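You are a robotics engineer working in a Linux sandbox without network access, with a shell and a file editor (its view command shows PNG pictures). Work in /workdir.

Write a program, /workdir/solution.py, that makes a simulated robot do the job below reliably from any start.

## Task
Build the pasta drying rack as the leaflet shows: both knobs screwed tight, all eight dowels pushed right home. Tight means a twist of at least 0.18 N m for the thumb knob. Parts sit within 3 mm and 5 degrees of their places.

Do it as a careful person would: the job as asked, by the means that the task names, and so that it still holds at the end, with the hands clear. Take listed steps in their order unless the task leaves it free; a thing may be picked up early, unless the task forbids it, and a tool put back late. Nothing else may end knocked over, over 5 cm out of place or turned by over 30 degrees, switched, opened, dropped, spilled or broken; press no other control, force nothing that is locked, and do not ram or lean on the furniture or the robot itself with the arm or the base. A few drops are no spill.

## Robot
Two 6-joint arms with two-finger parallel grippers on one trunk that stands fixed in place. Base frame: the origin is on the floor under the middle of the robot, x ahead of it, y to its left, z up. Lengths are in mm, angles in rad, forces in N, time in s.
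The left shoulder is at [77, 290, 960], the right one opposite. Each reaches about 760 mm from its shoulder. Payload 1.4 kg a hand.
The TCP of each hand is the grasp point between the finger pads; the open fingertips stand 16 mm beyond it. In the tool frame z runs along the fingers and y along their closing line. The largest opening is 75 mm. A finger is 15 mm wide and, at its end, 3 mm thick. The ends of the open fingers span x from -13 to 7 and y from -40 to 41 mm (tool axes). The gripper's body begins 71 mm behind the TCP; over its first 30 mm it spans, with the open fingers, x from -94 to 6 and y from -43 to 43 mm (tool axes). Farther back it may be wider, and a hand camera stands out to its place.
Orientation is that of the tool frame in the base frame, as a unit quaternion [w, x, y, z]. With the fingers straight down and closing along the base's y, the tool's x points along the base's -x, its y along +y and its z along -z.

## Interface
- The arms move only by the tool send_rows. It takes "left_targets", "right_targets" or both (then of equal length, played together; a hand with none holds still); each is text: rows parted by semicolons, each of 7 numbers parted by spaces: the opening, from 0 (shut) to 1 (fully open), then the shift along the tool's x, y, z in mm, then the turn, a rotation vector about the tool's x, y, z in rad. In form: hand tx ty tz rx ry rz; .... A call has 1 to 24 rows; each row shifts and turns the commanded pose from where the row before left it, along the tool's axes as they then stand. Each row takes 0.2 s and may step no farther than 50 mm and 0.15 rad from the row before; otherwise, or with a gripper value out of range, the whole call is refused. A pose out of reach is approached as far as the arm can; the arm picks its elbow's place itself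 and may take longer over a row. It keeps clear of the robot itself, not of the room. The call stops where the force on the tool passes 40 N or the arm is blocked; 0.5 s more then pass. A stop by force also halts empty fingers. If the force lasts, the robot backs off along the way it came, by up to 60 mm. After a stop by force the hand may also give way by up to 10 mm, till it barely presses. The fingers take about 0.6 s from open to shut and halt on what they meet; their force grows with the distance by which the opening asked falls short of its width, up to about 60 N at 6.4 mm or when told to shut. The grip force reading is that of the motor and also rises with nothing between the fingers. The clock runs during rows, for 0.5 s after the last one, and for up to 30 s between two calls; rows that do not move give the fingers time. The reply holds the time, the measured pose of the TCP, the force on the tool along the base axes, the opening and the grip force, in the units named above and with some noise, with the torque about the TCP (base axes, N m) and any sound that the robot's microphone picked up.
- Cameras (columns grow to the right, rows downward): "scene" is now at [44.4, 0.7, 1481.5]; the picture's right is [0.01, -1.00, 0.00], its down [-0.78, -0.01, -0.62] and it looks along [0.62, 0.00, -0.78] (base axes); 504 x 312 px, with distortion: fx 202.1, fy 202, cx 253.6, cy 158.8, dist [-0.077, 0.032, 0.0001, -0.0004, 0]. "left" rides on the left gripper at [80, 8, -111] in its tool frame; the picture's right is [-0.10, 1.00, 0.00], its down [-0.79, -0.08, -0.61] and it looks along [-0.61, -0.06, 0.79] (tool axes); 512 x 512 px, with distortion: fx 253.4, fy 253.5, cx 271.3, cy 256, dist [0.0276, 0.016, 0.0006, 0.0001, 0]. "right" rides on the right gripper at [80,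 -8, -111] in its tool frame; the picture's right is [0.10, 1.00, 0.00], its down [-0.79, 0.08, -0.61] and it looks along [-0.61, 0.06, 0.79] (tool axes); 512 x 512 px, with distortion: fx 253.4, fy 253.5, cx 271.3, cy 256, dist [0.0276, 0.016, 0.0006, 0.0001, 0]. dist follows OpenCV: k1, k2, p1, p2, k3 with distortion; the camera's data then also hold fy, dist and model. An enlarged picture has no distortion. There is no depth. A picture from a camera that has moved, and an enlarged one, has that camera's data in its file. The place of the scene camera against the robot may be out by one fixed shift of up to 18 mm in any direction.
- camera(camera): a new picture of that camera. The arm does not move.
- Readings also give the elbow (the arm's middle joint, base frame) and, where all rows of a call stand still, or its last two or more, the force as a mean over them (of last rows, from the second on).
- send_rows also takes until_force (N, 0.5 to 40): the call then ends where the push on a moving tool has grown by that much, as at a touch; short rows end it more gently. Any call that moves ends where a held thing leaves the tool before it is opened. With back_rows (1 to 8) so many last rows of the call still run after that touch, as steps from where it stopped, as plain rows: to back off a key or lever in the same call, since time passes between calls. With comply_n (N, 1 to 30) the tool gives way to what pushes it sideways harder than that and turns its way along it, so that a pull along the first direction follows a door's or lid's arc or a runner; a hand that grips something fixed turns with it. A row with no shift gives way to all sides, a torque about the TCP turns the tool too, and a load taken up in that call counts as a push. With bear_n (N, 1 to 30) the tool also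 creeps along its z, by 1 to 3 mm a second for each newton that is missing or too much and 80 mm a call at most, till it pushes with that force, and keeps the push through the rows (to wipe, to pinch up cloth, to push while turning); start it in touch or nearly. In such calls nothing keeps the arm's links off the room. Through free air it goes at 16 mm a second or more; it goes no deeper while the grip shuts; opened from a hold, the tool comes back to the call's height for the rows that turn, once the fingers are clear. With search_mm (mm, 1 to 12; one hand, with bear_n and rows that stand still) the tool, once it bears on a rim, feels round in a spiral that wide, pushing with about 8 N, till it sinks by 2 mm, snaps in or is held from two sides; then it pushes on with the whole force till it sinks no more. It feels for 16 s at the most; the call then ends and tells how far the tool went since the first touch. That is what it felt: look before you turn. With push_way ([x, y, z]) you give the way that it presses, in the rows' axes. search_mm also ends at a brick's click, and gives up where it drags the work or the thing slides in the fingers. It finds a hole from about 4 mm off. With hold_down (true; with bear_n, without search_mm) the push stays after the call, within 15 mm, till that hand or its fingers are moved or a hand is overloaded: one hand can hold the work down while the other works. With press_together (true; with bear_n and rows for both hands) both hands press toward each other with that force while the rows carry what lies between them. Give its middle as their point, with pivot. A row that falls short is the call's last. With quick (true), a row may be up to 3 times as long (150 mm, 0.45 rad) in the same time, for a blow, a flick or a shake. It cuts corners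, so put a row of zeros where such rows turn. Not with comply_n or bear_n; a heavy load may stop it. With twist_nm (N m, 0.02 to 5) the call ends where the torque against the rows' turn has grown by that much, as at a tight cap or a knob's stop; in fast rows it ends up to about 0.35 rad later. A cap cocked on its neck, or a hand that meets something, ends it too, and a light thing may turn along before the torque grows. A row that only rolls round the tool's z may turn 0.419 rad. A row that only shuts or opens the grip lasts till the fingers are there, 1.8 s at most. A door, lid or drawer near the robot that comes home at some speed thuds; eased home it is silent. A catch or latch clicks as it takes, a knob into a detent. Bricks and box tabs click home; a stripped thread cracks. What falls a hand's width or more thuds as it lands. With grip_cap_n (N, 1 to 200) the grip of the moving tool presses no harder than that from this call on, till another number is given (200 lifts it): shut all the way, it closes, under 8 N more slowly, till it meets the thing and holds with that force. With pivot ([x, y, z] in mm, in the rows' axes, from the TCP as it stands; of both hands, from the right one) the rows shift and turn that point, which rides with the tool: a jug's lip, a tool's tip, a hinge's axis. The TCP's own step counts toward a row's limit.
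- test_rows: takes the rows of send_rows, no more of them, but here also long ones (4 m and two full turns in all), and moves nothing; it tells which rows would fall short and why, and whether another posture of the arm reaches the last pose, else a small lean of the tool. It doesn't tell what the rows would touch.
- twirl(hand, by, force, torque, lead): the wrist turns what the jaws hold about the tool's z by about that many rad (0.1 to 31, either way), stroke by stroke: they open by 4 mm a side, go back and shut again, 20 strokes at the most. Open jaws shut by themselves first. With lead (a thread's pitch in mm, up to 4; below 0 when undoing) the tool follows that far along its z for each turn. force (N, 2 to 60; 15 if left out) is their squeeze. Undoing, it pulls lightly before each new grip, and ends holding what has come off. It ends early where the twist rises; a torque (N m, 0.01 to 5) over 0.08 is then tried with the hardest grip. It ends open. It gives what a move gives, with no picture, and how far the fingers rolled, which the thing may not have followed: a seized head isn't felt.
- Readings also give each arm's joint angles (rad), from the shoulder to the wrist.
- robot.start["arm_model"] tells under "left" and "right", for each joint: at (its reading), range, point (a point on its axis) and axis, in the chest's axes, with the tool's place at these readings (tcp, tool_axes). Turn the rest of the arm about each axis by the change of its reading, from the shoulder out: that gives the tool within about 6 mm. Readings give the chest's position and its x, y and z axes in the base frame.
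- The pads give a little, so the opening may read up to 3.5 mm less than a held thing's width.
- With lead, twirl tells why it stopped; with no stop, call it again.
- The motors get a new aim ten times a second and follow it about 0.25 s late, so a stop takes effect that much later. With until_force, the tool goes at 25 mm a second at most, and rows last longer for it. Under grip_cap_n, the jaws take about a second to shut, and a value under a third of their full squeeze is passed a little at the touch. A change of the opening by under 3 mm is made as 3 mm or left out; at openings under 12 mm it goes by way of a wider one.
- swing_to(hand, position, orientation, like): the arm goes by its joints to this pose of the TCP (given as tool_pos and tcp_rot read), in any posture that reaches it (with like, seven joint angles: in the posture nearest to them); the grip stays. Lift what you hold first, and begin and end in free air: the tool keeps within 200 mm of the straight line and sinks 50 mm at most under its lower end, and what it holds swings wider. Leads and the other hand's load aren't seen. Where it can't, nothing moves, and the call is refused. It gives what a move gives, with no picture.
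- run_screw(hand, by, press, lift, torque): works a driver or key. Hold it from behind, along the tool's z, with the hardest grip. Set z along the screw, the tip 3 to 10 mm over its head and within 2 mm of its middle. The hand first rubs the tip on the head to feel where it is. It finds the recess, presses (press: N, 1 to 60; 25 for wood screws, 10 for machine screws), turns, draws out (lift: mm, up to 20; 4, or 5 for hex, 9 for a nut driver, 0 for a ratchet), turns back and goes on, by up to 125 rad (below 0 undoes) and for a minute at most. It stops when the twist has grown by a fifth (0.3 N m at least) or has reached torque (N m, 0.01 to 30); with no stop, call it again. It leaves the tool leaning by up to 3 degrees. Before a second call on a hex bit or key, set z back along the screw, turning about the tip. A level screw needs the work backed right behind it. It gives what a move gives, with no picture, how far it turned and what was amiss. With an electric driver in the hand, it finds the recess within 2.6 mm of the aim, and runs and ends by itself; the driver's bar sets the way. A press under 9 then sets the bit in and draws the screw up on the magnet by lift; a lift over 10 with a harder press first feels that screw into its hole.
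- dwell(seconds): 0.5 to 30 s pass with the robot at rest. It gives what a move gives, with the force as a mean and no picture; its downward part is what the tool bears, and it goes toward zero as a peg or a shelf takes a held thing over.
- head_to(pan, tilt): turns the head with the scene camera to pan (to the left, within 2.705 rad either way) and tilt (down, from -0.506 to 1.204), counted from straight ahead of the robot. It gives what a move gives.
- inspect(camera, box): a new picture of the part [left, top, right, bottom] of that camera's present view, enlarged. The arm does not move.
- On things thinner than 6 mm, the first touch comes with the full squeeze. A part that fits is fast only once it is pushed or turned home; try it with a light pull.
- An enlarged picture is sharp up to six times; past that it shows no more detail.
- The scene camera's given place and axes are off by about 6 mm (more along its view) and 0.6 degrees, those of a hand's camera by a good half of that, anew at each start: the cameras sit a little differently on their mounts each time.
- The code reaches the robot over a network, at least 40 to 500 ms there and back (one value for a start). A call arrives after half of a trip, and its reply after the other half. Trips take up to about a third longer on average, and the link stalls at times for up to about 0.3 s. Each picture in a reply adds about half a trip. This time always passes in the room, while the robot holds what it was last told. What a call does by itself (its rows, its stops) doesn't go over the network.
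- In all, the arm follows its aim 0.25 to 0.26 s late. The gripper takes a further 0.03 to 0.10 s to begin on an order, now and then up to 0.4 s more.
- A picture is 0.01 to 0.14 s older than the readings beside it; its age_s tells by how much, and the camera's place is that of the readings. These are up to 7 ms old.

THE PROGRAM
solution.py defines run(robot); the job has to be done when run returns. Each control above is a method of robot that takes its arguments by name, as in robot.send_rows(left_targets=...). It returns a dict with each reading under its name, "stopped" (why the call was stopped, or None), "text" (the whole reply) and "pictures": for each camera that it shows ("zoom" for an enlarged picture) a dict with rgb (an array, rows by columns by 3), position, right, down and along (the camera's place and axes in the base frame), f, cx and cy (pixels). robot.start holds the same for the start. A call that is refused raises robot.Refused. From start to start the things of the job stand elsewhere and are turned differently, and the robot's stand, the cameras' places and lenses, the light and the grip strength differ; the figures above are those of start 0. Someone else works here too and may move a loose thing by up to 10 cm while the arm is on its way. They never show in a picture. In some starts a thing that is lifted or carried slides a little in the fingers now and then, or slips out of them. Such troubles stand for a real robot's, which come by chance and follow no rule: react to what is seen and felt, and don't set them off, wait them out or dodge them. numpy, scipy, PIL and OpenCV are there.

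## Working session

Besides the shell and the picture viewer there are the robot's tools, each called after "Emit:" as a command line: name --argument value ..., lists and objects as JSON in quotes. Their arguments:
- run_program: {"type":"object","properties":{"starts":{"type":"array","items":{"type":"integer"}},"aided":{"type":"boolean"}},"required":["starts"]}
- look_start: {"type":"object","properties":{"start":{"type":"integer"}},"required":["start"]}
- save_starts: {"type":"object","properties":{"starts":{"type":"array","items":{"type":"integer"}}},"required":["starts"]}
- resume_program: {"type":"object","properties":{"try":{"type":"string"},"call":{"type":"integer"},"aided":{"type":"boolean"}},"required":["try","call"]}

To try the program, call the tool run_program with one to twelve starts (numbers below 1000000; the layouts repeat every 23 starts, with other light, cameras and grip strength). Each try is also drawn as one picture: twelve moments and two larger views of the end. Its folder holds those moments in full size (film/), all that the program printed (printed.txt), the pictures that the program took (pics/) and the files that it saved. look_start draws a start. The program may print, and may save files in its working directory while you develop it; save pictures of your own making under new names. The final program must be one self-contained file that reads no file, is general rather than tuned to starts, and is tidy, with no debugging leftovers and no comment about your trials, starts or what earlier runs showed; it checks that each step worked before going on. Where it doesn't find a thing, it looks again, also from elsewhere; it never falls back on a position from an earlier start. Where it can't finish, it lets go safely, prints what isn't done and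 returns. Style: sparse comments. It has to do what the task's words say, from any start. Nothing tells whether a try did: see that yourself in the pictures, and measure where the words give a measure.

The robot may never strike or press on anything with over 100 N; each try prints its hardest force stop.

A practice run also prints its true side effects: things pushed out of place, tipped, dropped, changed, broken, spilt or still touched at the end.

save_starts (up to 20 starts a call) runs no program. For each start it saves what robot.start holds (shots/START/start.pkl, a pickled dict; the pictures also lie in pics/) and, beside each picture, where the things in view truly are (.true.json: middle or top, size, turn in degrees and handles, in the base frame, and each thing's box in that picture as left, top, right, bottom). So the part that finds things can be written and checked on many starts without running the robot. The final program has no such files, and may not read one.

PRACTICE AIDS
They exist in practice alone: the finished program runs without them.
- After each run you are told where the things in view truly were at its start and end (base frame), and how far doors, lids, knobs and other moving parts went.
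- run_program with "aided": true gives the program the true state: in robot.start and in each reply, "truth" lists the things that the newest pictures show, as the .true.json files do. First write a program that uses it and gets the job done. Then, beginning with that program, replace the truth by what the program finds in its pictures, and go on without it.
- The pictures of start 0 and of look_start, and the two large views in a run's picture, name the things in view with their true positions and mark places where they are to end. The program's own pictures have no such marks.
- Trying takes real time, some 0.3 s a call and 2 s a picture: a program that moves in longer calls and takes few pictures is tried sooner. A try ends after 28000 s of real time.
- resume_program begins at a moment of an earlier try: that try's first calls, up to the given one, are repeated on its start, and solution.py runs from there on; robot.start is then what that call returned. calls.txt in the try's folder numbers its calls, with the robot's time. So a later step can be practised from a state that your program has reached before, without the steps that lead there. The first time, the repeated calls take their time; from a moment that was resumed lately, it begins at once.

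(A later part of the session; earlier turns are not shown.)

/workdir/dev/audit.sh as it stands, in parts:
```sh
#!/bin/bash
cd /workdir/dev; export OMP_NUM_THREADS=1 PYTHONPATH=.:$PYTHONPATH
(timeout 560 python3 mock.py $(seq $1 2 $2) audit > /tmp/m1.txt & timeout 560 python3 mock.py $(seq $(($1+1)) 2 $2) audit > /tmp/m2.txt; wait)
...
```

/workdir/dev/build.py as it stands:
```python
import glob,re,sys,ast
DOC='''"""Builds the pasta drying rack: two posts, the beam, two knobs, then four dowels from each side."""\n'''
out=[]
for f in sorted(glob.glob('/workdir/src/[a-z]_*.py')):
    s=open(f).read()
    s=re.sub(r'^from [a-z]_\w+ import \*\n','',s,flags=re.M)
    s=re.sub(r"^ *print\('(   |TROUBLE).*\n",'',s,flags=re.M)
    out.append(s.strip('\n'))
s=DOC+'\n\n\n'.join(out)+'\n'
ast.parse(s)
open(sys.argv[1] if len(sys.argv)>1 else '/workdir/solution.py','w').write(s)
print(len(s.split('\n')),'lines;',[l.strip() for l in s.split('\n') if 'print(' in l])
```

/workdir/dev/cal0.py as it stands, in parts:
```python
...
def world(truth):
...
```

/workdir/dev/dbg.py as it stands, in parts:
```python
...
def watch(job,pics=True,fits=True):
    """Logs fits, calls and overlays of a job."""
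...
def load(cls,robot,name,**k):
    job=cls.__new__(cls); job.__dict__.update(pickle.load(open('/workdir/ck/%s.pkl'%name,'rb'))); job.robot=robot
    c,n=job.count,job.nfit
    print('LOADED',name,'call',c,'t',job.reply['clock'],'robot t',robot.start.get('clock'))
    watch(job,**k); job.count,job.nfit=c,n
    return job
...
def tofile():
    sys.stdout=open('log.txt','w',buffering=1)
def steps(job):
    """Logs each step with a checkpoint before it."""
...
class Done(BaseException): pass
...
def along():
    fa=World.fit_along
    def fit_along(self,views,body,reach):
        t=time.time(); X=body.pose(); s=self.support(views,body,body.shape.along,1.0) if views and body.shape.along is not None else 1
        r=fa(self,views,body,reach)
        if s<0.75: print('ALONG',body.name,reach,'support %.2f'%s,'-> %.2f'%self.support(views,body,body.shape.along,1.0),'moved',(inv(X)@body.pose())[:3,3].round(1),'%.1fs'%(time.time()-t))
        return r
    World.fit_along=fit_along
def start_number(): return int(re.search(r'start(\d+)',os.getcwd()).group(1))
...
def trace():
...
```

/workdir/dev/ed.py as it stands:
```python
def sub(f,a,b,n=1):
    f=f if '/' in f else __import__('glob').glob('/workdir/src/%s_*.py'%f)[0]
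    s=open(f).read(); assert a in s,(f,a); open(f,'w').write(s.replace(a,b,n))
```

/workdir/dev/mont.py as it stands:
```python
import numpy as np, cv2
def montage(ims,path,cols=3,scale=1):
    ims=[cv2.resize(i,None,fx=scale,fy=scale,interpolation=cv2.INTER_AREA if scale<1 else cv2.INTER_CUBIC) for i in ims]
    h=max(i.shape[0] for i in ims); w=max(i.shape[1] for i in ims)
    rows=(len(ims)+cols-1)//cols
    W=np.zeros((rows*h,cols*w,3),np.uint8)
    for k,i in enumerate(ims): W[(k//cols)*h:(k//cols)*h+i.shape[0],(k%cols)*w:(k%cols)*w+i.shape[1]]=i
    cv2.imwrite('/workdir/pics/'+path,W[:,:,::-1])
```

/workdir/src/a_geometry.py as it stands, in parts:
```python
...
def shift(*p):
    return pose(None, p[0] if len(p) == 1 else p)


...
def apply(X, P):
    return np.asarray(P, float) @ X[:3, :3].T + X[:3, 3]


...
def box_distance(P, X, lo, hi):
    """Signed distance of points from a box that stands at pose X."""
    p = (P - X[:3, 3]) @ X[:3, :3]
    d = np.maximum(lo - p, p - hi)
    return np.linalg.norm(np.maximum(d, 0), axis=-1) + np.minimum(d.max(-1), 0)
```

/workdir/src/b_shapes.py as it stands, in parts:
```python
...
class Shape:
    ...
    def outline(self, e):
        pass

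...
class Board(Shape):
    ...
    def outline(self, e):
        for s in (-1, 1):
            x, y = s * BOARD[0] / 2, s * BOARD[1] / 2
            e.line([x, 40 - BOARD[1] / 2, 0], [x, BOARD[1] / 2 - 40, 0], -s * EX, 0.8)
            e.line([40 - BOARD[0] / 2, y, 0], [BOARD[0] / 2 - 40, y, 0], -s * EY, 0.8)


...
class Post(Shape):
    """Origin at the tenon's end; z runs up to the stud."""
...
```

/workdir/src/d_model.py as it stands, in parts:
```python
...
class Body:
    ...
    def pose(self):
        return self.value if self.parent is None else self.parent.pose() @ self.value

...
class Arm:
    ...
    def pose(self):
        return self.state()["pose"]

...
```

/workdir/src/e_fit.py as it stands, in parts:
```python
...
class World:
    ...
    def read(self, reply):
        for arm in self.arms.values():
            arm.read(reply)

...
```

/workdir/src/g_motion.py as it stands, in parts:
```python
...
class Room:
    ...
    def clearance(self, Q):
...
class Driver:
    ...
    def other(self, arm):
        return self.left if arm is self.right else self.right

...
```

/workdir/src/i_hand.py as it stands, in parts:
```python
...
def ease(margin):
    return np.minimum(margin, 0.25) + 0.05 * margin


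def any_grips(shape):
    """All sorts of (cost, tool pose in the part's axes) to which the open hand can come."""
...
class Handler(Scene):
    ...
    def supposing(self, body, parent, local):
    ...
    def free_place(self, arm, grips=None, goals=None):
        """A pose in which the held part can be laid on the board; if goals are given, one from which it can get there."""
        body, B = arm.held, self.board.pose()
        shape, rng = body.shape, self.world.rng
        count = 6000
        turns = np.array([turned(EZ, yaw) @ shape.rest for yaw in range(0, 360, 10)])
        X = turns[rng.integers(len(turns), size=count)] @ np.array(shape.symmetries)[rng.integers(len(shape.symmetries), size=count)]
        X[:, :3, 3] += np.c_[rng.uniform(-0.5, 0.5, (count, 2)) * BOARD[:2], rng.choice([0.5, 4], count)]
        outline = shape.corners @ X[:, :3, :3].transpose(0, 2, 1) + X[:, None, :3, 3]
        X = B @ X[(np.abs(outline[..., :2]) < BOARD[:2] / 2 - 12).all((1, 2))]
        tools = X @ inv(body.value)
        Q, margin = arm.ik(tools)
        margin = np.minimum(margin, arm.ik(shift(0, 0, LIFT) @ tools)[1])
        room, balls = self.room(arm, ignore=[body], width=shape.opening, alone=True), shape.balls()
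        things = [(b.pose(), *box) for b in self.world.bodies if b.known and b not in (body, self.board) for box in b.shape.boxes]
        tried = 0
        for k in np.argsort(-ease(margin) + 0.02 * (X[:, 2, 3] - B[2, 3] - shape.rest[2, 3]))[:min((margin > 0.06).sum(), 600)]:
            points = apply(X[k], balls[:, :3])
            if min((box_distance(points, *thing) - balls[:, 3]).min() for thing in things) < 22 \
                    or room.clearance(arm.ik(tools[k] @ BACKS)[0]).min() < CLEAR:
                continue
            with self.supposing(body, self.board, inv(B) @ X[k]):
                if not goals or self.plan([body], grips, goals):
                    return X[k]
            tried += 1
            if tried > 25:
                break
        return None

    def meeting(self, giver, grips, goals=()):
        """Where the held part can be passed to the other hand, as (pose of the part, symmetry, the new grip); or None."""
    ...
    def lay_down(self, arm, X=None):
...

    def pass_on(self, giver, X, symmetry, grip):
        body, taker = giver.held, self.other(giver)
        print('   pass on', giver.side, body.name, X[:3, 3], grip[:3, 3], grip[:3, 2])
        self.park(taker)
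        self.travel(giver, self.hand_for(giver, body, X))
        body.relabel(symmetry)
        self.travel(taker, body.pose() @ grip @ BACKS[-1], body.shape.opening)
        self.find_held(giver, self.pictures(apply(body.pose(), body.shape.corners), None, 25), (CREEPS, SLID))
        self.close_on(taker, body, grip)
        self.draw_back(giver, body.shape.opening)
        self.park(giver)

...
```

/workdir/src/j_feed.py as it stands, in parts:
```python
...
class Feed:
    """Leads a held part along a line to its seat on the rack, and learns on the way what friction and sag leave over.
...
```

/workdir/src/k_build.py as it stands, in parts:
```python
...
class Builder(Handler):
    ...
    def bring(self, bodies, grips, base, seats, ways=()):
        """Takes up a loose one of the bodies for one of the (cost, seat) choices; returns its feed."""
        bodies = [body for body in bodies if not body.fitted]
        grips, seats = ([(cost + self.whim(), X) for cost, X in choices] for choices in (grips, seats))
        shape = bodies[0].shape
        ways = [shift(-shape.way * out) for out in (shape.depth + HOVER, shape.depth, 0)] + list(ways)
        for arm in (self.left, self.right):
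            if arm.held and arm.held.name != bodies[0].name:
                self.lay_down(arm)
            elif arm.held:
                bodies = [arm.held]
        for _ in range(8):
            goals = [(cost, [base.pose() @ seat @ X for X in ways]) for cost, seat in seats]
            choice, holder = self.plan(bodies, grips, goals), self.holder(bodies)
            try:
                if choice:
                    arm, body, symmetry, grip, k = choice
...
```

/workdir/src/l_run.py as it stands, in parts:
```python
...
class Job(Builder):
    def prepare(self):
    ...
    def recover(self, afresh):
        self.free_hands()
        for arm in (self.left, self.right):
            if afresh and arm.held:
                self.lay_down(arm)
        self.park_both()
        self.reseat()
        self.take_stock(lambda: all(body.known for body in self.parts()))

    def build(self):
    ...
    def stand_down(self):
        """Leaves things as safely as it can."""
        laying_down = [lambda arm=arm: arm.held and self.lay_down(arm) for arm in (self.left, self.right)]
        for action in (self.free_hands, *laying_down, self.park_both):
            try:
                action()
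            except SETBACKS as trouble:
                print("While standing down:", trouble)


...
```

```bash
cd /workdir; cat > /tmp/e.py <<'EOF'
from ed import sub
sub('i','''    def pass_on(self, giver, X, symmetry, grip):''','''    def put_away(self, arm):
        """Lays the held part down, by way of the other hand if this one has no place for it."""
        shape, X = arm.held.shape, self.free_place(arm)
        from_above = [(cost, grip) for cost, grip in any_grips(shape) if (shape.rest @ grip)[2, 2] < -0.9]
        if X is None and (found := self.meeting(arm, from_above)):
            self.pass_on(arm, *found)
            arm = self.other(arm)
        self.lay_down(arm, X)

    def pass_on(self, giver, X, symmetry, grip):''')
sub('k','''            if arm.held and arm.held.name != bodies[0].name:
                self.lay_down(arm)''','''            if arm.held and arm.held.name != bodies[0].name:
                self.put_away(arm)''')
sub('l','''            if afresh and arm.held:
                self.lay_down(arm)''','''            if afresh and arm.held and (X := self.free_place(arm)) is not None:
                self.lay_down(arm, X)''')
sub('l','''arm.held and self.lay_down(arm) for''','''arm.held and self.put_away(arm) for''')
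EOF
cd dev; python3 - < /tmp/e.py; cat audit.sh; cat > /workdir/solution.py <<'EOF'
import sys; sys.path.insert(0,'/workdir/dev')
from dbg import *
def run(robot):
    tofile(); trace(); along()
    job=Job(robot); watch(job); steps(job); job.prepare()
    n=start_number()
    enter=Feed.enter
    def bad(self,*a):
        if self.body.name==('post','post','beam')[n%3] and (n%3!=1 or any(p.fitted for p in job.posts)): raise Done()
        return enter(self,*a)
    Feed.enter=bad
    try: job.build()
    except Done:
        print('STANDING DOWN',job.count)
        try: job.stand_down()
        except Exception: traceback.print_exc(file=sys.stdout)
    print('held',job.left.held,job.right.held,job.count)
    sys.stdout.flush(); sys.stdout=sys.__stdout__
    s=open('log.txt').read()
    print(''.join(l for l in s[s.find('STANDING'):].splitlines(True) if not l.startswith('  fit')))
EOF
```

```text
#!/bin/bash
cd /workdir/dev; export OMP_NUM_THREADS=1 PYTHONPATH=.:$PYTHONPATH
(timeout 560 python3 mock.py $(seq $1 2 $2) audit > /tmp/m1.txt & timeout 560 python3 mock.py $(seq $(($1+1)) 2 $2) audit > /tmp/m2.txt; wait)
cat /tmp/m1.txt /tmp/m2.txt > /tmp/m.txt; grep -c "^==" /tmp/m.txt; grep "Error\|FAILED\|TROUBLE" /tmp/m.txt | sort | uniq -c
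awk '/^==/{c+=$(NF-3); r+=$(NF-1); t+=$NF} END {print "calls",c,"rows",r,"time",t}' /tmp/m.txt
python3 - <<'E'
import re,collections
d=collections.defaultdict(list)
for l in open('/tmp/m.txt'):
    if l.startswith('=='): n=l.split()[1]
    m=re.match(r"\s*AUD (\S+) (\S+) (\S+) c0 (\S+) min (\S+) end (\S+) tight (\S+)mm (\S+) ball (\d+) r (\S+)",l)
    if m: d[m[1],m[2],m[3],m[8]].append((float(m[5]),float(m[7]),n,m[9]))
for k,v in sorted(d.items()): print(*k,len(v),'min',min(v),'longest',max(v,key=lambda x:x[1]))
E
```

Emit:
run_program --starts '[495,493,494]' --aided true

```text
start 495: the program ran to its end; ended at 164 s after 116 calls; force stops 0; side effects: pasta post is still touched; picture: runs/077_start495/film.png
truly, at the start (base frame, mm): pasta rack foot middle [457.0, 21.0, 762.0], turned -91.0 degrees; pasta rack post middle [535.0, -111.0, 864.0], turned -91.0 degrees; pasta rack post middle [533.0, -191.0, 864.0], turned -91.0 degrees; pasta rack beam middle [471.0, 144.0, 767.0], turned -83.0 degrees; drying dowel middle [328.0, 323.0, 766.0], turned 179.0 degrees; drying dowel middle [368.0, 322.0, 766.0], turned 179.0 degrees; drying dowel middle [408.0, 322.0, 766.0], turned 179.0 degrees; drying dowel middle [448.0, 321.0, 766.0], turned 179.0 degrees; drying dowel middle [316.0, -277.0, 766.0], turned 179.0 degrees; drying dowel middle [356.0, -278.0, 766.0], turned 179.0 degrees; drying dowel middle [396.0, -278.0, 766.0], turned 179.0 degrees; drying dowel middle [436.0, -279.0, 766.0], turned 179.0 degrees; thumb knob middle [460.0, -145.0, 760.0], turned -4.0 degrees; thumb knob middle [352.0, -130.0, 760.0], turned -178.0 degrees; blue work board middle [437.0, 21.0, 754.0], turned -91.0 degrees
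truly, at the end (base frame, mm): pasta rack foot middle [457.0, 21.0, 762.0], turned -91.0 degrees; pasta rack post middle [535.0, -111.0, 864.0], turned -91.0 degrees; pasta rack post middle [300.0, 473.0, 997.0], turned 80.0 degrees; pasta rack beam middle [471.0, 144.0, 767.0], turned -83.0 degrees; drying dowel middle [328.0, 323.0, 766.0], turned 179.0 degrees; drying dowel middle [368.0, 322.0, 766.0], turned 179.0 degrees; drying dowel middle [408.0, 322.0, 766.0], turned 179.0 degrees; drying dowel middle [448.0, 321.0, 766.0], turned 179.0 degrees; drying dowel middle [316.0, -277.0, 766.0], turned 179.0 degrees; drying dowel middle [356.0, -278.0, 766.0], turned 179.0 degrees; drying dowel middle [396.0, -278.0, 766.0], turned 179.0 degrees; drying dowel middle [436.0, -279.0, 766.0], turned 179.0 degrees; thumb knob middle [460.0, -145.0, 760.0], turned -4.0 degrees; thumb knob middle [352.0, -130.0, 760.0], turned -178.0 degrees; yellow t-shirt middle [560.0, -547.0, 772.0], its own corners (two of the hem, then the upper outer ends) [[565.0, -626.0, 741.0], [556.0, -554.0, 741.0], [659.0, -498.0, 741.0], [484.0, -602.0, 741.0]], the middle of its top edge [583.0, -463.0, 745.0], 20% lying open; checked towel middle [575.0, 570.0, 764.0], its own corners [[472.0, 656.0, 745.0], [549.0, 576.0, 741.0], [693.0, 578.0, 741.0], [609.0, 462.0, 742.0]], 16% lying open
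STANDING DOWN 100
   pass on right post [ 406.64   69.49 1011.4 ] [-3.76  0.   73.63] [0.94 0.   0.34]
   stand off 0 [0. 0. 0. 0. 0. 0. 0. 0. 0. 0.]
   stand off 0 [  0.   0.   0.   0.   0. -64.   0. -15. -40.   0.]
While standing down: there is no place to lay the post down
held <d_model.Body object at 0x7fbba646fc50> None 116

start 493: the program ran to its end; ended at 242 s after 223 calls; force stops 0; side effects: pasta post is still touched; picture: runs/077_start493/film.png
truly, at the start (base frame, mm): pasta rack foot middle [558.0, -25.0, 762.0], turned -88.0 degrees; pasta rack post middle [642.0, -153.0, 864.0], turned -88.0 degrees; pasta rack post middle [644.0, -233.0, 864.0], turned -88.0 degrees; pasta rack beam middle [499.0, 114.0, 767.0], turned 93.0 degrees; drying dowel middle [414.0, 270.0, 766.0], turned -178.0 degrees; drying dowel middle [454.0, 272.0, 766.0], turned -178.0 degrees; drying dowel middle [494.0, 273.0, 766.0], turned -178.0 degrees; drying dowel middle [534.0, 274.0, 766.0], turned -178.0 degrees; drying dowel middle [432.0, -329.0, 766.0], turned -178.0 degrees; drying dowel middle [472.0, -328.0, 766.0], turned -178.0 degrees; drying dowel middle [512.0, -327.0, 766.0], turned -178.0 degrees; drying dowel middle [552.0, -326.0, 766.0], turned -178.0 degrees; thumb knob middle [553.0, -131.0, 760.0], turned 80.0 degrees; thumb knob middle [373.0, -111.0, 757.0], turned -97.0 degrees
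truly, at the end (base frame, mm): pasta rack foot middle [462.0, -8.0, 762.0], turned -91.0 degrees; pasta rack post middle [312.0, 462.0, 1003.0], turned 79.0 degrees; pasta rack post middle [362.0, -7.0, 866.0], turned -91.0 degrees; pasta rack beam middle [499.0, 114.0, 767.0], turned 93.0 degrees; drying dowel middle [414.0, 270.0, 766.0], turned -178.0 degrees; drying dowel middle [454.0, 272.0, 766.0], turned -178.0 degrees; drying dowel middle [494.0, 273.0, 766.0], turned -178.0 degrees; drying dowel middle [534.0, 274.0, 766.0], turned -178.0 degrees; drying dowel middle [432.0, -329.0, 766.0], turned -178.0 degrees; drying dowel middle [472.0, -328.0, 766.0], turned -178.0 degrees; drying dowel middle [512.0, -327.0, 766.0], turned -178.0 degrees; drying dowel middle [552.0, -326.0, 766.0], turned -178.0 degrees; thumb knob middle [553.0, -131.0, 760.0], turned 80.0 degrees; thumb knob middle [373.0, -111.0, 757.0], turned -97.0 degrees
STANDING DOWN 206
   pass on right post [ 462.81   69.31 1146.35] [-3.94  0.   74.31] [0.98 0.   0.17]
ALONG post 36 support 0.73 -> 0.73 moved [0. 0. 0.] 0.1s
   stand off 0 [0. 0. 0. 0. 0. 0. 0. 0. 0. 0.]
   stand off 0 [0. 0. 0. 0. 0. 0. 0. 0. 0. 0.]
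While standing down: there is no place to lay the post down
held <d_model.Body object at 0x7f6e3fc23950> None 223

start 494: the program ran to its end; ended at 265 s after 267 calls; force stops 0; side effects: none; picture: runs/077_start494/film.png
truly, at the start (base frame, mm): pasta rack foot middle [569.0, -42.0, 762.0], turned -91.0 degrees; pasta rack post middle [647.0, -173.0, 864.0], turned -91.0 degrees; pasta rack post middle [646.0, -253.0, 864.0], turned -91.0 degrees; pasta rack beam middle [571.0, 113.0, 767.0], turned -91.0 degrees; drying dowel middle [438.0, 260.0, 766.0], turned 179.0 degrees; drying dowel middle [478.0, 260.0, 766.0], turned 179.0 degrees; drying dowel middle [518.0, 259.0, 766.0], turned 179.0 degrees; drying dowel middle [558.0, 259.0, 766.0], turned 179.0 degrees; drying dowel middle [429.0, -340.0, 766.0], turned 179.0 degrees; drying dowel middle [469.0, -340.0, 766.0], turned 179.0 degrees; drying dowel middle [509.0, -341.0, 766.0], turned 179.0 degrees; drying dowel middle [549.0, -341.0, 766.0], turned 179.0 degrees; thumb knob middle [552.0, -162.0, 760.0], turned 15.0 degrees; thumb knob middle [396.0, -127.0, 760.0], turned -130.0 degrees; blue work board middle [549.0, -41.0, 754.0], turned -91.0 degrees
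truly, at the end (base frame, mm): pasta rack foot middle [470.0, -15.0, 762.0], turned -90.0 degrees; pasta rack post middle [570.0, -15.0, 866.0], turned -90.0 degrees; pasta rack post middle [370.0, -14.0, 866.0], turned -90.0 degrees; pasta rack beam middle [535.0, 124.0, 767.0], turned -91.0 degrees; drying dowel middle [438.0, 260.0, 766.0], turned 179.0 degrees; drying dowel middle [478.0, 260.0, 766.0], turned 179.0 degrees; drying dowel middle [518.0, 259.0, 766.0], turned 179.0 degrees; drying dowel middle [558.0, 259.0, 766.0], turned 179.0 degrees; drying dowel middle [429.0, -340.0, 766.0], turned 179.0 degrees; drying dowel middle [469.0, -340.0, 766.0], turned 179.0 degrees; drying dowel middle [509.0, -341.0, 766.0], turned 179.0 degrees; drying dowel middle [549.0, -341.0, 766.0], turned 179.0 degrees; thumb knob middle [552.0, -162.0, 760.0], turned 15.0 degrees; thumb knob middle [396.0, -127.0, 760.0], turned -130.0 degrees
STANDING DOWN 254
   lay down left beam [537.08 122.53 770.81]
   stand off 0 [ 0.  0. -2. -4.  0.  0.  0. -1. -4.  0.]
held None None 267
```

```bash
cd /workdir; cat src/a_*; ls runs/077_start495 | head -20
```

```text
from collections import Counter
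from contextlib import contextmanager, suppress
from itertools import islice

import cv2
import numpy as np
from scipy.sparse.csgraph import dijkstra
from scipy.spatial import ConvexHull
from scipy.spatial.distance import cdist
from scipy.spatial.transform import Rotation

EX, EY, EZ = np.eye(3)
DEG = np.pi / 180


def unit(v):
    v = np.asarray(v, float)
    return v / np.maximum(np.linalg.norm(v, axis=-1, keepdims=True), 1e-9)


def skew(v):
    return np.array([[0, -v[2], v[1]], [v[2], 0, -v[0]], [-v[1], v[0], 0]], float)


def rot(v):
    return cv2.Rodrigues(np.asarray(v, float).reshape(3, 1))[0]


def rotvec(R):
    w = np.array([R[2, 1] - R[1, 2], R[0, 2] - R[2, 0], R[1, 0] - R[0, 1]]) / 2
    s, c = np.linalg.norm(w), (np.trace(R) - 1) / 2
    if s > 1e-6:
        return w * np.arctan2(s, c) / s
    return w if c > 0 else cv2.Rodrigues(R)[0].ravel()


def from_quaternion(q):
    q = unit(q)
    K = skew(q[1:])
    return np.eye(3) + 2 * q[0] * K + 2 * K @ K


def orthonormal(M):
    u, _, vt = np.linalg.svd(np.asarray(M, float))
    return u @ vt


def pose(R=None, p=(0, 0, 0)):
    X = np.eye(4)
    if R is not None:
        X[:3, :3] = R
    X[:3, 3] = p
    return X


def shift(*p):
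    return pose(None, p[0] if len(p) == 1 else p)


def flat(p, yaw=0.0):
    return pose(rot(EZ * yaw), p)


def turned(axis, degrees):
    return pose(rot(axis * degrees * DEG))


def turn_about(point, w):
    R = rot(w)
    return pose(R, point - R @ point)


def inv(X):
    return pose(X[:3, :3].T, -X[:3, :3].T @ X[:3, 3])


def apply(X, P):
    return np.asarray(P, float) @ X[:3, :3].T + X[:3, 3]


def adjoint(X):
    """Maps a twist (shift, turn) in the axes of X to one about the origin of the outer frame."""
    A = np.zeros((6, 6))
    A[:3, :3] = A[3:, 3:] = X[:3, :3]
    A[:3, 3:] = skew(X[:3, 3]) @ X[:3, :3]
    return A


def gap(A, B):
    """Shift and turn that lead from pose A to pose B, in the outer axes."""
    return B[:3, 3] - A[:3, 3], rotvec(B[:3, :3] @ A[:3, :3].T)


def between(A, B, t):
    d, w = gap(A, B)
    return pose(rot(w * t) @ A[:3, :3], A[:3, 3] + d * t)


def heading(X):
    return np.arctan2(X[1, 0], X[0, 0])


def wrap(angle, period):
    return (angle + period / 2) % period - period / 2


def lean(X):
    return np.arccos(np.clip(X[2, 2], -1, 1))


def tool_axes(yaw, pitch, roll=0.0):
    """Fingers along the heading yaw and pitch below level; at roll 0 they close level, camera beneath."""
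    return rot(EZ * yaw) @ rot(EY * (pitch + np.pi / 2)) @ rot(EZ * roll)


def corners(lo, hi):
    return np.array([[x, y, z] for x in (lo[0], hi[0]) for y in (lo[1], hi[1]) for z in (lo[2], hi[2])], float)


def planes_of(points):
    return np.unique(ConvexHull(points).equations.round(5), axis=0)


def box_planes(lo, hi):
    return np.vstack([np.c_[np.eye(3), -np.asarray(hi, float)], np.c_[-np.eye(3), np.asarray(lo, float)]])


def behind(P, eye, planes, grow):
    """Which points the convex solid, grown by so much, hides from the eye."""
    at_p = P @ planes[:, :3].T + planes[:, 3] - grow
    rate = (planes[:, :3] @ eye + planes[:, 3] - grow) - at_p
    t = -at_p / np.where(np.abs(rate) < 1e-9, 1e-9, rate)
    enter = np.where(rate < 0, t, 0).max(1)
    leave = np.where(rate >= 0, t, 1).min(1)
    return leave > np.maximum(enter, 0)


def box_distance(P, X, lo, hi):
    """Signed distance of points from a box that stands at pose X."""
    p = (P - X[:3, 3]) @ X[:3, :3]
    d = np.maximum(lo - p, p - hi)
    return np.linalg.norm(np.maximum(d, 0), axis=-1) + np.minimum(d.max(-1), 0)
calls.txt
ck78.pkl
film
film.png
log.txt
ov
pics
printed.txt
solution.py
```

```bash
cd /workdir; cat > /tmp/e.py <<'EOF'
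from ed import sub
sub('i','''        shape, rng = body.shape, self.world.rng
        count = 6000
''','''        shape, rng, count = body.shape, self.world.rng, 40000
''')
sub('i','''        X = B @ X[(np.abs(outline[..., :2]) < BOARD[:2] / 2 - 12).all((1, 2))]
        tools = X @ inv(body.value)
        Q, margin = arm.ik(tools)
        margin = np.minimum(margin, arm.ik(shift(0, 0, LIFT) @ tools)[1])
        room, balls = self.room(arm, ignore=[body], width=shape.opening, alone=True), shape.balls()
        things = [(b.pose(), *box) for b in self.world.bodies if b.known and b not in (body, self.board) for box in b.shape.boxes]
        tried = 0
        for k in np.argsort(-ease(margin) + 0.02 * (X[:, 2, 3] - B[2, 3] - shape.rest[2, 3]))[:min((margin > 0.06).sum(), 600)]:
            points = apply(X[k], balls[:, :3])
            if min((box_distance(points, *thing) - balls[:, 3]).min() for thing in things) < 22 \\
                    or room.clearance(arm.ik(tools[k] @ BACKS)[0]).min() < CLEAR:
                continue
''','''        X = B @ X[(np.abs(outline[..., :2]) < BOARD[:2] / 2 - 12).all((1, 2))]
        tools = X @ inv(body.value)
        margin = np.minimum(arm.ik(tools)[1], arm.ik(shift(0, 0, LIFT) @ tools)[1])
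        room, balls, tried = self.room(arm, ignore=[body], width=shape.opening, alone=True), shape.balls(), 0
        good, spare = np.flatnonzero(margin > 0.06), np.full(len(X), 22.0)
        for thing in [(b.pose(), *box) for b in self.world.bodies if b.known and b not in (body, self.board) for box in b.shape.boxes]:
            points = balls[:, :3] @ X[good, :3, :3].transpose(0, 2, 1) + X[good, None, :3, 3]
            spare[good] = np.minimum(spare[good], (box_distance(points, *thing) - balls[:, 3]).min(1))
            good = good[spare[good] > 8]
        merit = ease(margin) + spare / 40 - 0.02 * (X[:, 2, 3] - B[2, 3])
        for k in good[np.argsort(-merit[good])[:400]]:
            if room.clearance(arm.ik(tools[k] @ BACKS)[0]).min() < CLEAR:
                continue
''')
EOF
cd dev; python3 - < /tmp/e.py; cat > /tmp/t.py <<'EOF'
import sys; sys.path.insert(0,'/workdir/dev')
from dbg import *
for run in ('077_start495','077_start493','077_start494'):
    f=sorted(glob.glob('/workdir/runs/%s/ck*.pkl'%run),key=lambda s:int(re.findall(r'ck(\d+)',s)[0]))[0]
    job=Job.__new__(Job); job.__dict__.update(pickle.load(open(f,'rb')))
    for body,grips in ((job.posts[0],[POST_GRIPS[0][1],POST_GRIPS[3][1]]+[g for c,g in any_grips(job.posts[0].shape) if (Post.rest@g)[2,2]<-0.9][:40:13]),(job.beam,[BEAM_GRIPS[0][1]]),(job.dowels[0],[DOWEL_GRIPS[0][1]]),(job.knobs[0],[KNOB_GRIPS[0][1]])):
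        for g in grips:
            out=[]
            for arm in (job.left,job.right):
                t=time.time()
                with job.supposing(body,arm,inv(g)):
                    X=job.free_place(arm)
                out.append((None if X is None else X[:3,3].round(),'%.1fs'%(time.time()-t)))
            print(run,body.name,g[:3,3],g[:3,2],out)
EOF
python3 /tmp/t.py
```

```text
077_start495 post [ -3.   0. 142.] [ 0.82  0.   -0.57] [(None, '0.1s'), (None, '0.1s')]
077_start495 post [ -3.   0. 142.] [ 0.99  0.   -0.14] [(array([583., 404., 766.]), '0.1s'), (array([ 497., -159.,  766.]), '0.1s')]
077_start495 post [-3.76  0.   43.63] [0.94 0.   0.34] [(array([345., 206., 766.]), '0.1s'), (array([350., -97., 766.]), '0.1s')]
077_start495 post [-8.69  0.   47.55] [ 0.98  0.   -0.17] [(array([518., 424., 763.]), '0.1s'), (array([ 302., -168.,  763.]), '0.1s')]
077_start495 post [-12.83   0.    75.78] [0.98 0.   0.17] [(array([508., 203., 763.]), '0.1s'), (array([306.,  13., 766.]), '0.1s')]
077_start495 post [-13.11   0.    75.52] [ 0.94  0.   -0.34] [(array([583., 412., 763.]), '0.1s'), (None, '0.1s')]
077_start495 beam [-5.  0.  6.] [ 0.62  0.   -0.79] [(array([445., 174., 766.]), '0.1s'), (array([426., 124., 766.]), '0.1s')]
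077_start495 dowel [ 1.65 -0.    7.01] [ 0.26  0.   -0.97] [(None, '0.3s'), (None, '0.3s')]
077_start495 knob [-5.69  0.   19.11] [ 0.64  0.   -0.77] [(array([479., 208., 751.]), '0.2s'), (array([ 430., -100.,  751.]), '0.2s')]
077_start493 post [ -3.   0. 142.] [ 0.82  0.   -0.57] [(None, '0.1s'), (None, '0.1s')]
077_start493 post [ -3.   0. 142.] [ 0.99  0.   -0.14] [(None, '0.1s'), (array([ 637., -295.,  768.]), '0.1s')]
077_start493 post [-3.76  0.   43.63] [0.94 0.   0.34] [(None, '0.1s'), (array([ 419., -192.,  768.]), '0.1s')]
077_start493 post [-8.69  0.   47.55] [ 0.98  0.   -0.17] [(None, '0.1s'), (array([ 397., -162.,  765.]), '0.1s')]
077_start493 post [-12.83   0.    75.78] [0.98 0.   0.17] [(None, '0.1s'), (array([ 415., -191.,  765.]), '0.1s')]
077_start493 post [-13.11   0.    75.52] [ 0.94  0.   -0.34] [(array([648., 144., 765.]), '0.1s'), (array([ 412., -221.,  768.]), '0.1s')]
077_start493 beam [-5.  0.  6.] [ 0.62  0.   -0.79] [(array([506., 133., 768.]), '0.1s'), (array([507., 125., 768.]), '0.1s')]
077_start493 dowel [ 1.65 -0.    7.01] [ 0.26  0.   -0.97] [(None, '0.3s'), (None, '0.3s')]
077_start493 knob [-5.69  0.   19.11] [ 0.64  0.   -0.77] [(array([584., 301., 753.]), '0.1s'), (array([ 460., -141.,  753.]), '0.2s')]
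077_start494 post [ -3.   0. 142.] [ 0.82  0.   -0.57] [(None, '0.1s'), (None, '0.1s')]
077_start494 post [ -3.   0. 142.] [ 0.99  0.   -0.14] [(None, '0.1s'), (None, '0.1s')]
077_start494 post [-3.76  0.   43.63] [0.94 0.   0.34] [(array([473.,  55., 768.]), '0.1s'), (None, '0.1s')]
077_start494 post [-8.69  0.   47.55] [ 0.98  0.   -0.17] [(None, '0.1s'), (array([ 412., -171.,  768.]), '0.1s')]
077_start494 post [-12.83   0.    75.78] [0.98 0.   0.17] [(None, '0.1s'), (array([ 423., -245.,  768.]), '0.1s')]
077_start494 post [-13.11   0.    75.52] [ 0.94  0.   -0.34] [(None, '0.1s'), (None, '0.1s')]
077_start494 beam [-5.  0.  6.] [ 0.62  0.   -0.79] [(array([546., 105., 768.]), '0.1s'), (array([536.,  66., 768.]), '0.1s')]
077_start494 dowel [ 1.65 -0.    7.01] [ 0.26  0.   -0.97] [(None, '0.2s'), (None, '0.3s')]
077_start494 knob [-5.69  0.   19.11] [ 0.64  0.   -0.77] [(array([428.,  63., 753.]), '0.1s'), (array([ 471., -184.,  753.]), '0.2s')]
```

```bash
cd /workdir; cat > /tmp/e.py <<'EOF'
from ed import sub
sub('i','''rng.choice([0.5, 4], count)]
        outline = shape.corners @ X[:, :3, :3].transpose(0, 2, 1) + X[:, None, :3, 3]
        X = B @ X[(np.abs(outline[..., :2]) < BOARD[:2] / 2 - 12).all((1, 2))]
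''','''rng.choice([0.5, 4, 7], count)]
        core = (shape.corners + shape.middle) / 2 @ X[:, :3, :3].transpose(0, 2, 1) + X[:, None, :3, 3]
        X = B @ X[(np.abs(core[..., :2]) < BOARD[:2] / 2 - 20).all((1, 2))]
''')
sub('i','''        shape, X = arm.held.shape, self.free_place(arm)
        from_above = [(cost, grip) for cost, grip in any_grips(shape) if (shape.rest @ grip)[2, 2] < -0.9]
        if X is None and (found := self.meeting(arm, from_above)):
            self.pass_on(arm, *found)
            arm = self.other(arm)
        self.lay_down(arm, X)
''','''        body, taker, X = arm.held, self.other(arm), self.free_place(arm)

        def suits(grip):
            with self.supposing(body, taker, inv(grip)):
                return (body.shape.rest @ grip)[2, 2] < -0.7 and self.free_place(taker) is not None

        if X is None and (found := self.meeting(arm, [choice for choice in any_grips(body.shape)[::3] if suits(choice[1])])):
            self.pass_on(arm, *found)
            arm = taker
        self.lay_down(arm, X)
''')
EOF
cd dev; python3 - < /tmp/e.py; python3 /tmp/t.py
```

```text
077_start495 post [ -3.   0. 142.] [ 0.82  0.   -0.57] [(array([524., 445., 766.]), '0.1s'), (array([517., 192., 769.]), '0.2s')]
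077_start495 post [ -3.   0. 142.] [ 0.99  0.   -0.14] [(array([254., 174., 766.]), '0.1s'), (array([274., -74., 769.]), '0.1s')]
077_start495 post [-3.76  0.   43.63] [0.94 0.   0.34] [(array([521., 211., 766.]), '0.1s'), (array([ 472., -409.,  766.]), '0.1s')]
077_start495 post [-8.69  0.   47.55] [ 0.98  0.   -0.17] [(array([540., 212., 763.]), '0.1s'), (array([ 477., -421.,  763.]), '0.1s')]
077_start495 post [-12.83   0.    75.78] [0.98 0.   0.17] [(array([251., -74., 763.]), '0.1s'), (array([246., -72., 766.]), '0.1s')]
077_start495 post [-13.11   0.    75.52] [ 0.94  0.   -0.34] [(array([568., 236., 763.]), '0.1s'), (array([ 551., -429.,  763.]), '0.1s')]
077_start495 beam [-5.  0.  6.] [ 0.62  0.   -0.79] [(array([445., 174., 766.]), '0.2s'), (array([374., 134., 766.]), '0.2s')]
077_start495 dowel [ 1.65 -0.    7.01] [ 0.26  0.   -0.97] [(array([519., 322., 763.]), '0.2s'), (array([ 507., -307.,  763.]), '0.3s')]
077_start495 knob [-5.69  0.   19.11] [ 0.64  0.   -0.77] [(array([479., 208., 751.]), '0.2s'), (array([ 430., -100.,  751.]), '0.2s')]
077_start493 post [ -3.   0. 142.] [ 0.82  0.   -0.57] [(None, '0.2s'), (None, '0.1s')]
077_start493 post [ -3.   0. 142.] [ 0.99  0.   -0.14] [(array([652., 138., 768.]), '0.2s'), (array([ 356., -162.,  768.]), '0.1s')]
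077_start493 post [-3.76  0.   43.63] [0.94 0.   0.34] [(array([568., 278., 768.]), '0.2s'), (array([ 368., -166.,  768.]), '0.1s')]
077_start493 post [-8.69  0.   47.55] [ 0.98  0.   -0.17] [(None, '0.2s'), (array([ 381., -183.,  765.]), '0.1s')]
077_start493 post [-12.83   0.    75.78] [0.98 0.   0.17] [(array([390., 177., 771.]), '0.1s'), (array([ 374., -222.,  765.]), '0.1s')]
077_start493 post [-13.11   0.    75.52] [ 0.94  0.   -0.34] [(array([640., 216., 765.]), '0.1s'), (array([ 412., -221.,  768.]), '0.1s')]
077_start493 beam [-5.  0.  6.] [ 0.62  0.   -0.79] [(array([456., 140., 768.]), '0.2s'), (array([ 476., -190.,  768.]), '0.2s')]
077_start493 dowel [ 1.65 -0.    7.01] [ 0.26  0.   -0.97] [(None, '0.4s'), (array([ 510., -163.,  765.]), '0.2s')]
077_start493 knob [-5.69  0.   19.11] [ 0.64  0.   -0.77] [(array([584., 301., 753.]), '0.1s'), (array([ 451., -145.,  753.]), '0.2s')]
077_start494 post [ -3.   0. 142.] [ 0.82  0.   -0.57] [(None, '0.1s'), (None, '0.1s')]
077_start494 post [ -3.   0. 142.] [ 0.99  0.   -0.14] [(None, '0.1s'), (None, '0.1s')]
077_start494 post [-3.76  0.   43.63] [0.94 0.   0.34] [(array([473.,  55., 768.]), '0.1s'), (array([ 363., -242.,  768.]), '0.1s')]
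077_start494 post [-8.69  0.   47.55] [ 0.98  0.   -0.17] [(None, '0.2s'), (array([ 367., -232.,  765.]), '0.1s')]
077_start494 post [-12.83   0.    75.78] [0.98 0.   0.17] [(None, '0.1s'), (array([ 357., -209.,  765.]), '0.1s')]
077_start494 post [-13.11   0.    75.52] [ 0.94  0.   -0.34] [(None, '0.2s'), (array([ 375., -256.,  768.]), '0.1s')]
077_start494 beam [-5.  0.  6.] [ 0.62  0.   -0.79] [(array([483., 120., 768.]), '0.2s'), (array([509.,  72., 768.]), '0.2s')]
077_start494 dowel [ 1.65 -0.    7.01] [ 0.26  0.   -0.97] [(array([482.,  53., 765.]), '0.2s'), (array([ 550., -217.,  765.]), '0.3s')]
077_start494 knob [-5.69  0.   19.11] [ 0.64  0.   -0.77] [(array([428.,  63., 753.]), '0.1s'), (array([ 459., -147.,  753.]), '0.2s')]
```

Emit:
run_program --starts '[495,493]' --aided true

```text
start 495: the program ran to its end; ended at 184 s after 126 calls; force stops 0; side effects: none; picture: runs/078_start495/film.png
truly, at the start (base frame, mm): pasta rack foot middle [457.0, 21.0, 762.0], turned -91.0 degrees; pasta rack post middle [535.0, -111.0, 864.0], turned -91.0 degrees; pasta rack post middle [533.0, -191.0, 864.0], turned -91.0 degrees; pasta rack beam middle [471.0, 144.0, 767.0], turned -83.0 degrees; drying dowel middle [328.0, 323.0, 766.0], turned 179.0 degrees; drying dowel middle [368.0, 322.0, 766.0], turned 179.0 degrees; drying dowel middle [408.0, 322.0, 766.0], turned 179.0 degrees; drying dowel middle [448.0, 321.0, 766.0], turned 179.0 degrees; drying dowel middle [316.0, -277.0, 766.0], turned 179.0 degrees; drying dowel middle [356.0, -278.0, 766.0], turned 179.0 degrees; drying dowel middle [396.0, -278.0, 766.0], turned 179.0 degrees; drying dowel middle [436.0, -279.0, 766.0], turned 179.0 degrees; thumb knob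 middle [460.0, -145.0, 760.0], turned -4.0 degrees; thumb knob middle [352.0, -130.0, 760.0], turned -178.0 degrees; blue work board middle [437.0, 21.0, 754.0], turned -91.0 degrees
truly, at the end (base frame, mm): pasta rack foot middle [457.0, 21.0, 762.0], turned -91.0 degrees; pasta rack post middle [535.0, -111.0, 864.0], turned -91.0 degrees; pasta rack post middle [530.0, 347.0, 764.0], turned 9.0 degrees; pasta rack beam middle [471.0, 144.0, 767.0], turned -83.0 degrees; drying dowel middle [328.0, 323.0, 766.0], turned 179.0 degrees; drying dowel middle [368.0, 322.0, 766.0], turned 179.0 degrees; drying dowel middle [408.0, 322.0, 766.0], turned 179.0 degrees; drying dowel middle [448.0, 321.0, 766.0], turned 179.0 degrees; drying dowel middle [316.0, -277.0, 766.0], turned 179.0 degrees; drying dowel middle [356.0, -278.0, 766.0], turned 179.0 degrees; drying dowel middle [396.0, -278.0, 766.0], turned 179.0 degrees; drying dowel middle [436.0, -279.0, 766.0], turned 179.0 degrees; thumb knob middle [460.0, -145.0, 760.0], turned -4.0 degrees; thumb knob middle [352.0, -130.0, 760.0], turned -178.0 degrees; yellow t-shirt middle [560.0, -547.0, 772.0], its own corners (two of the hem, then the upper outer ends) [[565.0, -626.0, 741.0], [556.0, -554.0, 741.0], [659.0, -498.0, 741.0], [484.0, -602.0, 741.0]], the middle of its top edge [583.0, -463.0, 745.0], 20% lying open; checked towel middle [575.0, 570.0, 764.0], its own corners [[472.0, 656.0, 745.0], [549.0, 576.0, 741.0], [693.0, 578.0, 741.0], [609.0, 462.0, 742.0]], 16% lying open
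STANDING DOWN 100
   pass on right post [ 428.24   61.2  1038.4 ] [-4.  0. 75.] [1. 0. 0.]
   stand off 0 [0. 0. 0. 0. 0. 0. 0. 0. 0. 0.]
   stand off 0 [0. 0. 0. 0. 0. 0. 0. 0. 0. 0.]
   lay down left post [521.93 455.27 765.47]
   stand off 0 [  0.   0. -16. -18.   0.   0.   0. -16. -18.   0.]
held None None 126

start 493: the program ran to its end; ended at 265 s after 239 calls; force stops 0; side effects: none; picture: runs/078_start493/film.png
truly, at the start (base frame, mm): pasta rack foot middle [558.0, -25.0, 762.0], turned -88.0 degrees; pasta rack post middle [642.0, -153.0, 864.0], turned -88.0 degrees; pasta rack post middle [644.0, -233.0, 864.0], turned -88.0 degrees; pasta rack beam middle [499.0, 114.0, 767.0], turned 93.0 degrees; drying dowel middle [414.0, 270.0, 766.0], turned -178.0 degrees; drying dowel middle [454.0, 272.0, 766.0], turned -178.0 degrees; drying dowel middle [494.0, 273.0, 766.0], turned -178.0 degrees; drying dowel middle [534.0, 274.0, 766.0], turned -178.0 degrees; drying dowel middle [432.0, -329.0, 766.0], turned -178.0 degrees; drying dowel middle [472.0, -328.0, 766.0], turned -178.0 degrees; drying dowel middle [512.0, -327.0, 766.0], turned -178.0 degrees; drying dowel middle [552.0, -326.0, 766.0], turned -178.0 degrees; thumb knob middle [553.0, -131.0, 760.0], turned 80.0 degrees; thumb knob middle [373.0, -111.0, 757.0], turned -97.0 degrees
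truly, at the end (base frame, mm): pasta rack foot middle [515.0, -18.0, 762.0], turned -90.0 degrees; pasta rack post middle [607.0, 319.0, 764.0], turned 121.0 degrees; pasta rack post middle [415.0, -18.0, 866.0], turned -90.0 degrees; pasta rack beam middle [499.0, 114.0, 767.0], turned 93.0 degrees; drying dowel middle [414.0, 270.0, 766.0], turned -178.0 degrees; drying dowel middle [454.0, 272.0, 766.0], turned -178.0 degrees; drying dowel middle [494.0, 273.0, 766.0], turned -178.0 degrees; drying dowel middle [534.0, 274.0, 766.0], turned -178.0 degrees; drying dowel middle [432.0, -329.0, 766.0], turned -178.0 degrees; drying dowel middle [472.0, -328.0, 766.0], turned -178.0 degrees; drying dowel middle [512.0, -327.0, 766.0], turned -178.0 degrees; drying dowel middle [552.0, -326.0, 766.0], turned -178.0 degrees; thumb knob middle [553.0, -131.0, 760.0], turned 80.0 degrees; thumb knob middle [373.0, -111.0, 757.0], turned -97.0 degrees
STANDING DOWN 216
   pass on right post [ 409.35  -19.6  1077.75] [-3.46  0.   73.  ] [0.87 0.   0.5 ]
   stand off 0 [0. 0. 0. 0. 0. 0. 0. 0. 0. 0.]
   stand off 0 [0. 0. 0. 0. 0. 0. 0. 0. 0. 0.]
   lay down left post [546.42 422.7  768.95]
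   stand off 0 [  0.   0.   0.  -0.   0.   0.   0.   0. -10.   0.]
held None None 239
```

```bash
cd /workdir; dev/audit.sh 0 22 2>&1 | tail -40; python3 dev/build.py; mkdir -p bak; cp solution.py bak/solution_079.py; rm -rf bak/src_079; cp -r src bak/src_079; awk 'length>140' solution.py
```

```text
23
calls 13668 rows 58532 time 250
draw_back let_go ['set_post'] knob 1 min (-0.0, 11.0, '8', '54') longest (-0.0, 11.0, '8', '54')
draw_back screw_down ['set_knob'] knob 3 min (1.0, 11.0, '12', '76') longest (1.0, 11.0, '12', '76')
move approach ['set_knob'] beam 8 min (-2.0, 0.0, '0', '54') longest (-0.0, 0.0, '0', '54')
move press_home ['set_post'] knob 1 min (-0.0, 0.0, '8', '54') longest (-0.0, 0.0, '8', '54')
move press_home ['set_post'] post 1 min (-1.0, 0.0, '8', '54') longest (-1.0, 0.0, '8', '54')
screw_down set_knob ['set_knob'] knob 4 min (1.0, 18.0, '21', '55') longest (1.0, 18.0, '4', '79')
start_knob set_knob ['set_knob'] beam 4 min (-2.0, 4.0, '17', '54') longest (-0.0, 11.0, '9', '54')
travel go ['set_knob'] beam 1 min (3.0, 6.0, '0', '55') longest (3.0, 6.0, '0', '55')
2793 lines; ['print("The rack is built; the knobs took", " and ".join(f"{twist:.2f}" for twist in self.tight.values()), "N m.")', 'print("Not done: straightening a", " and a ".join(crooked))', 'print("While standing down:", trouble)', 'print(f"Stopped because {trouble}. Not done: {\', \'.join(left) or \'moving the hands clear\'}.")']
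```

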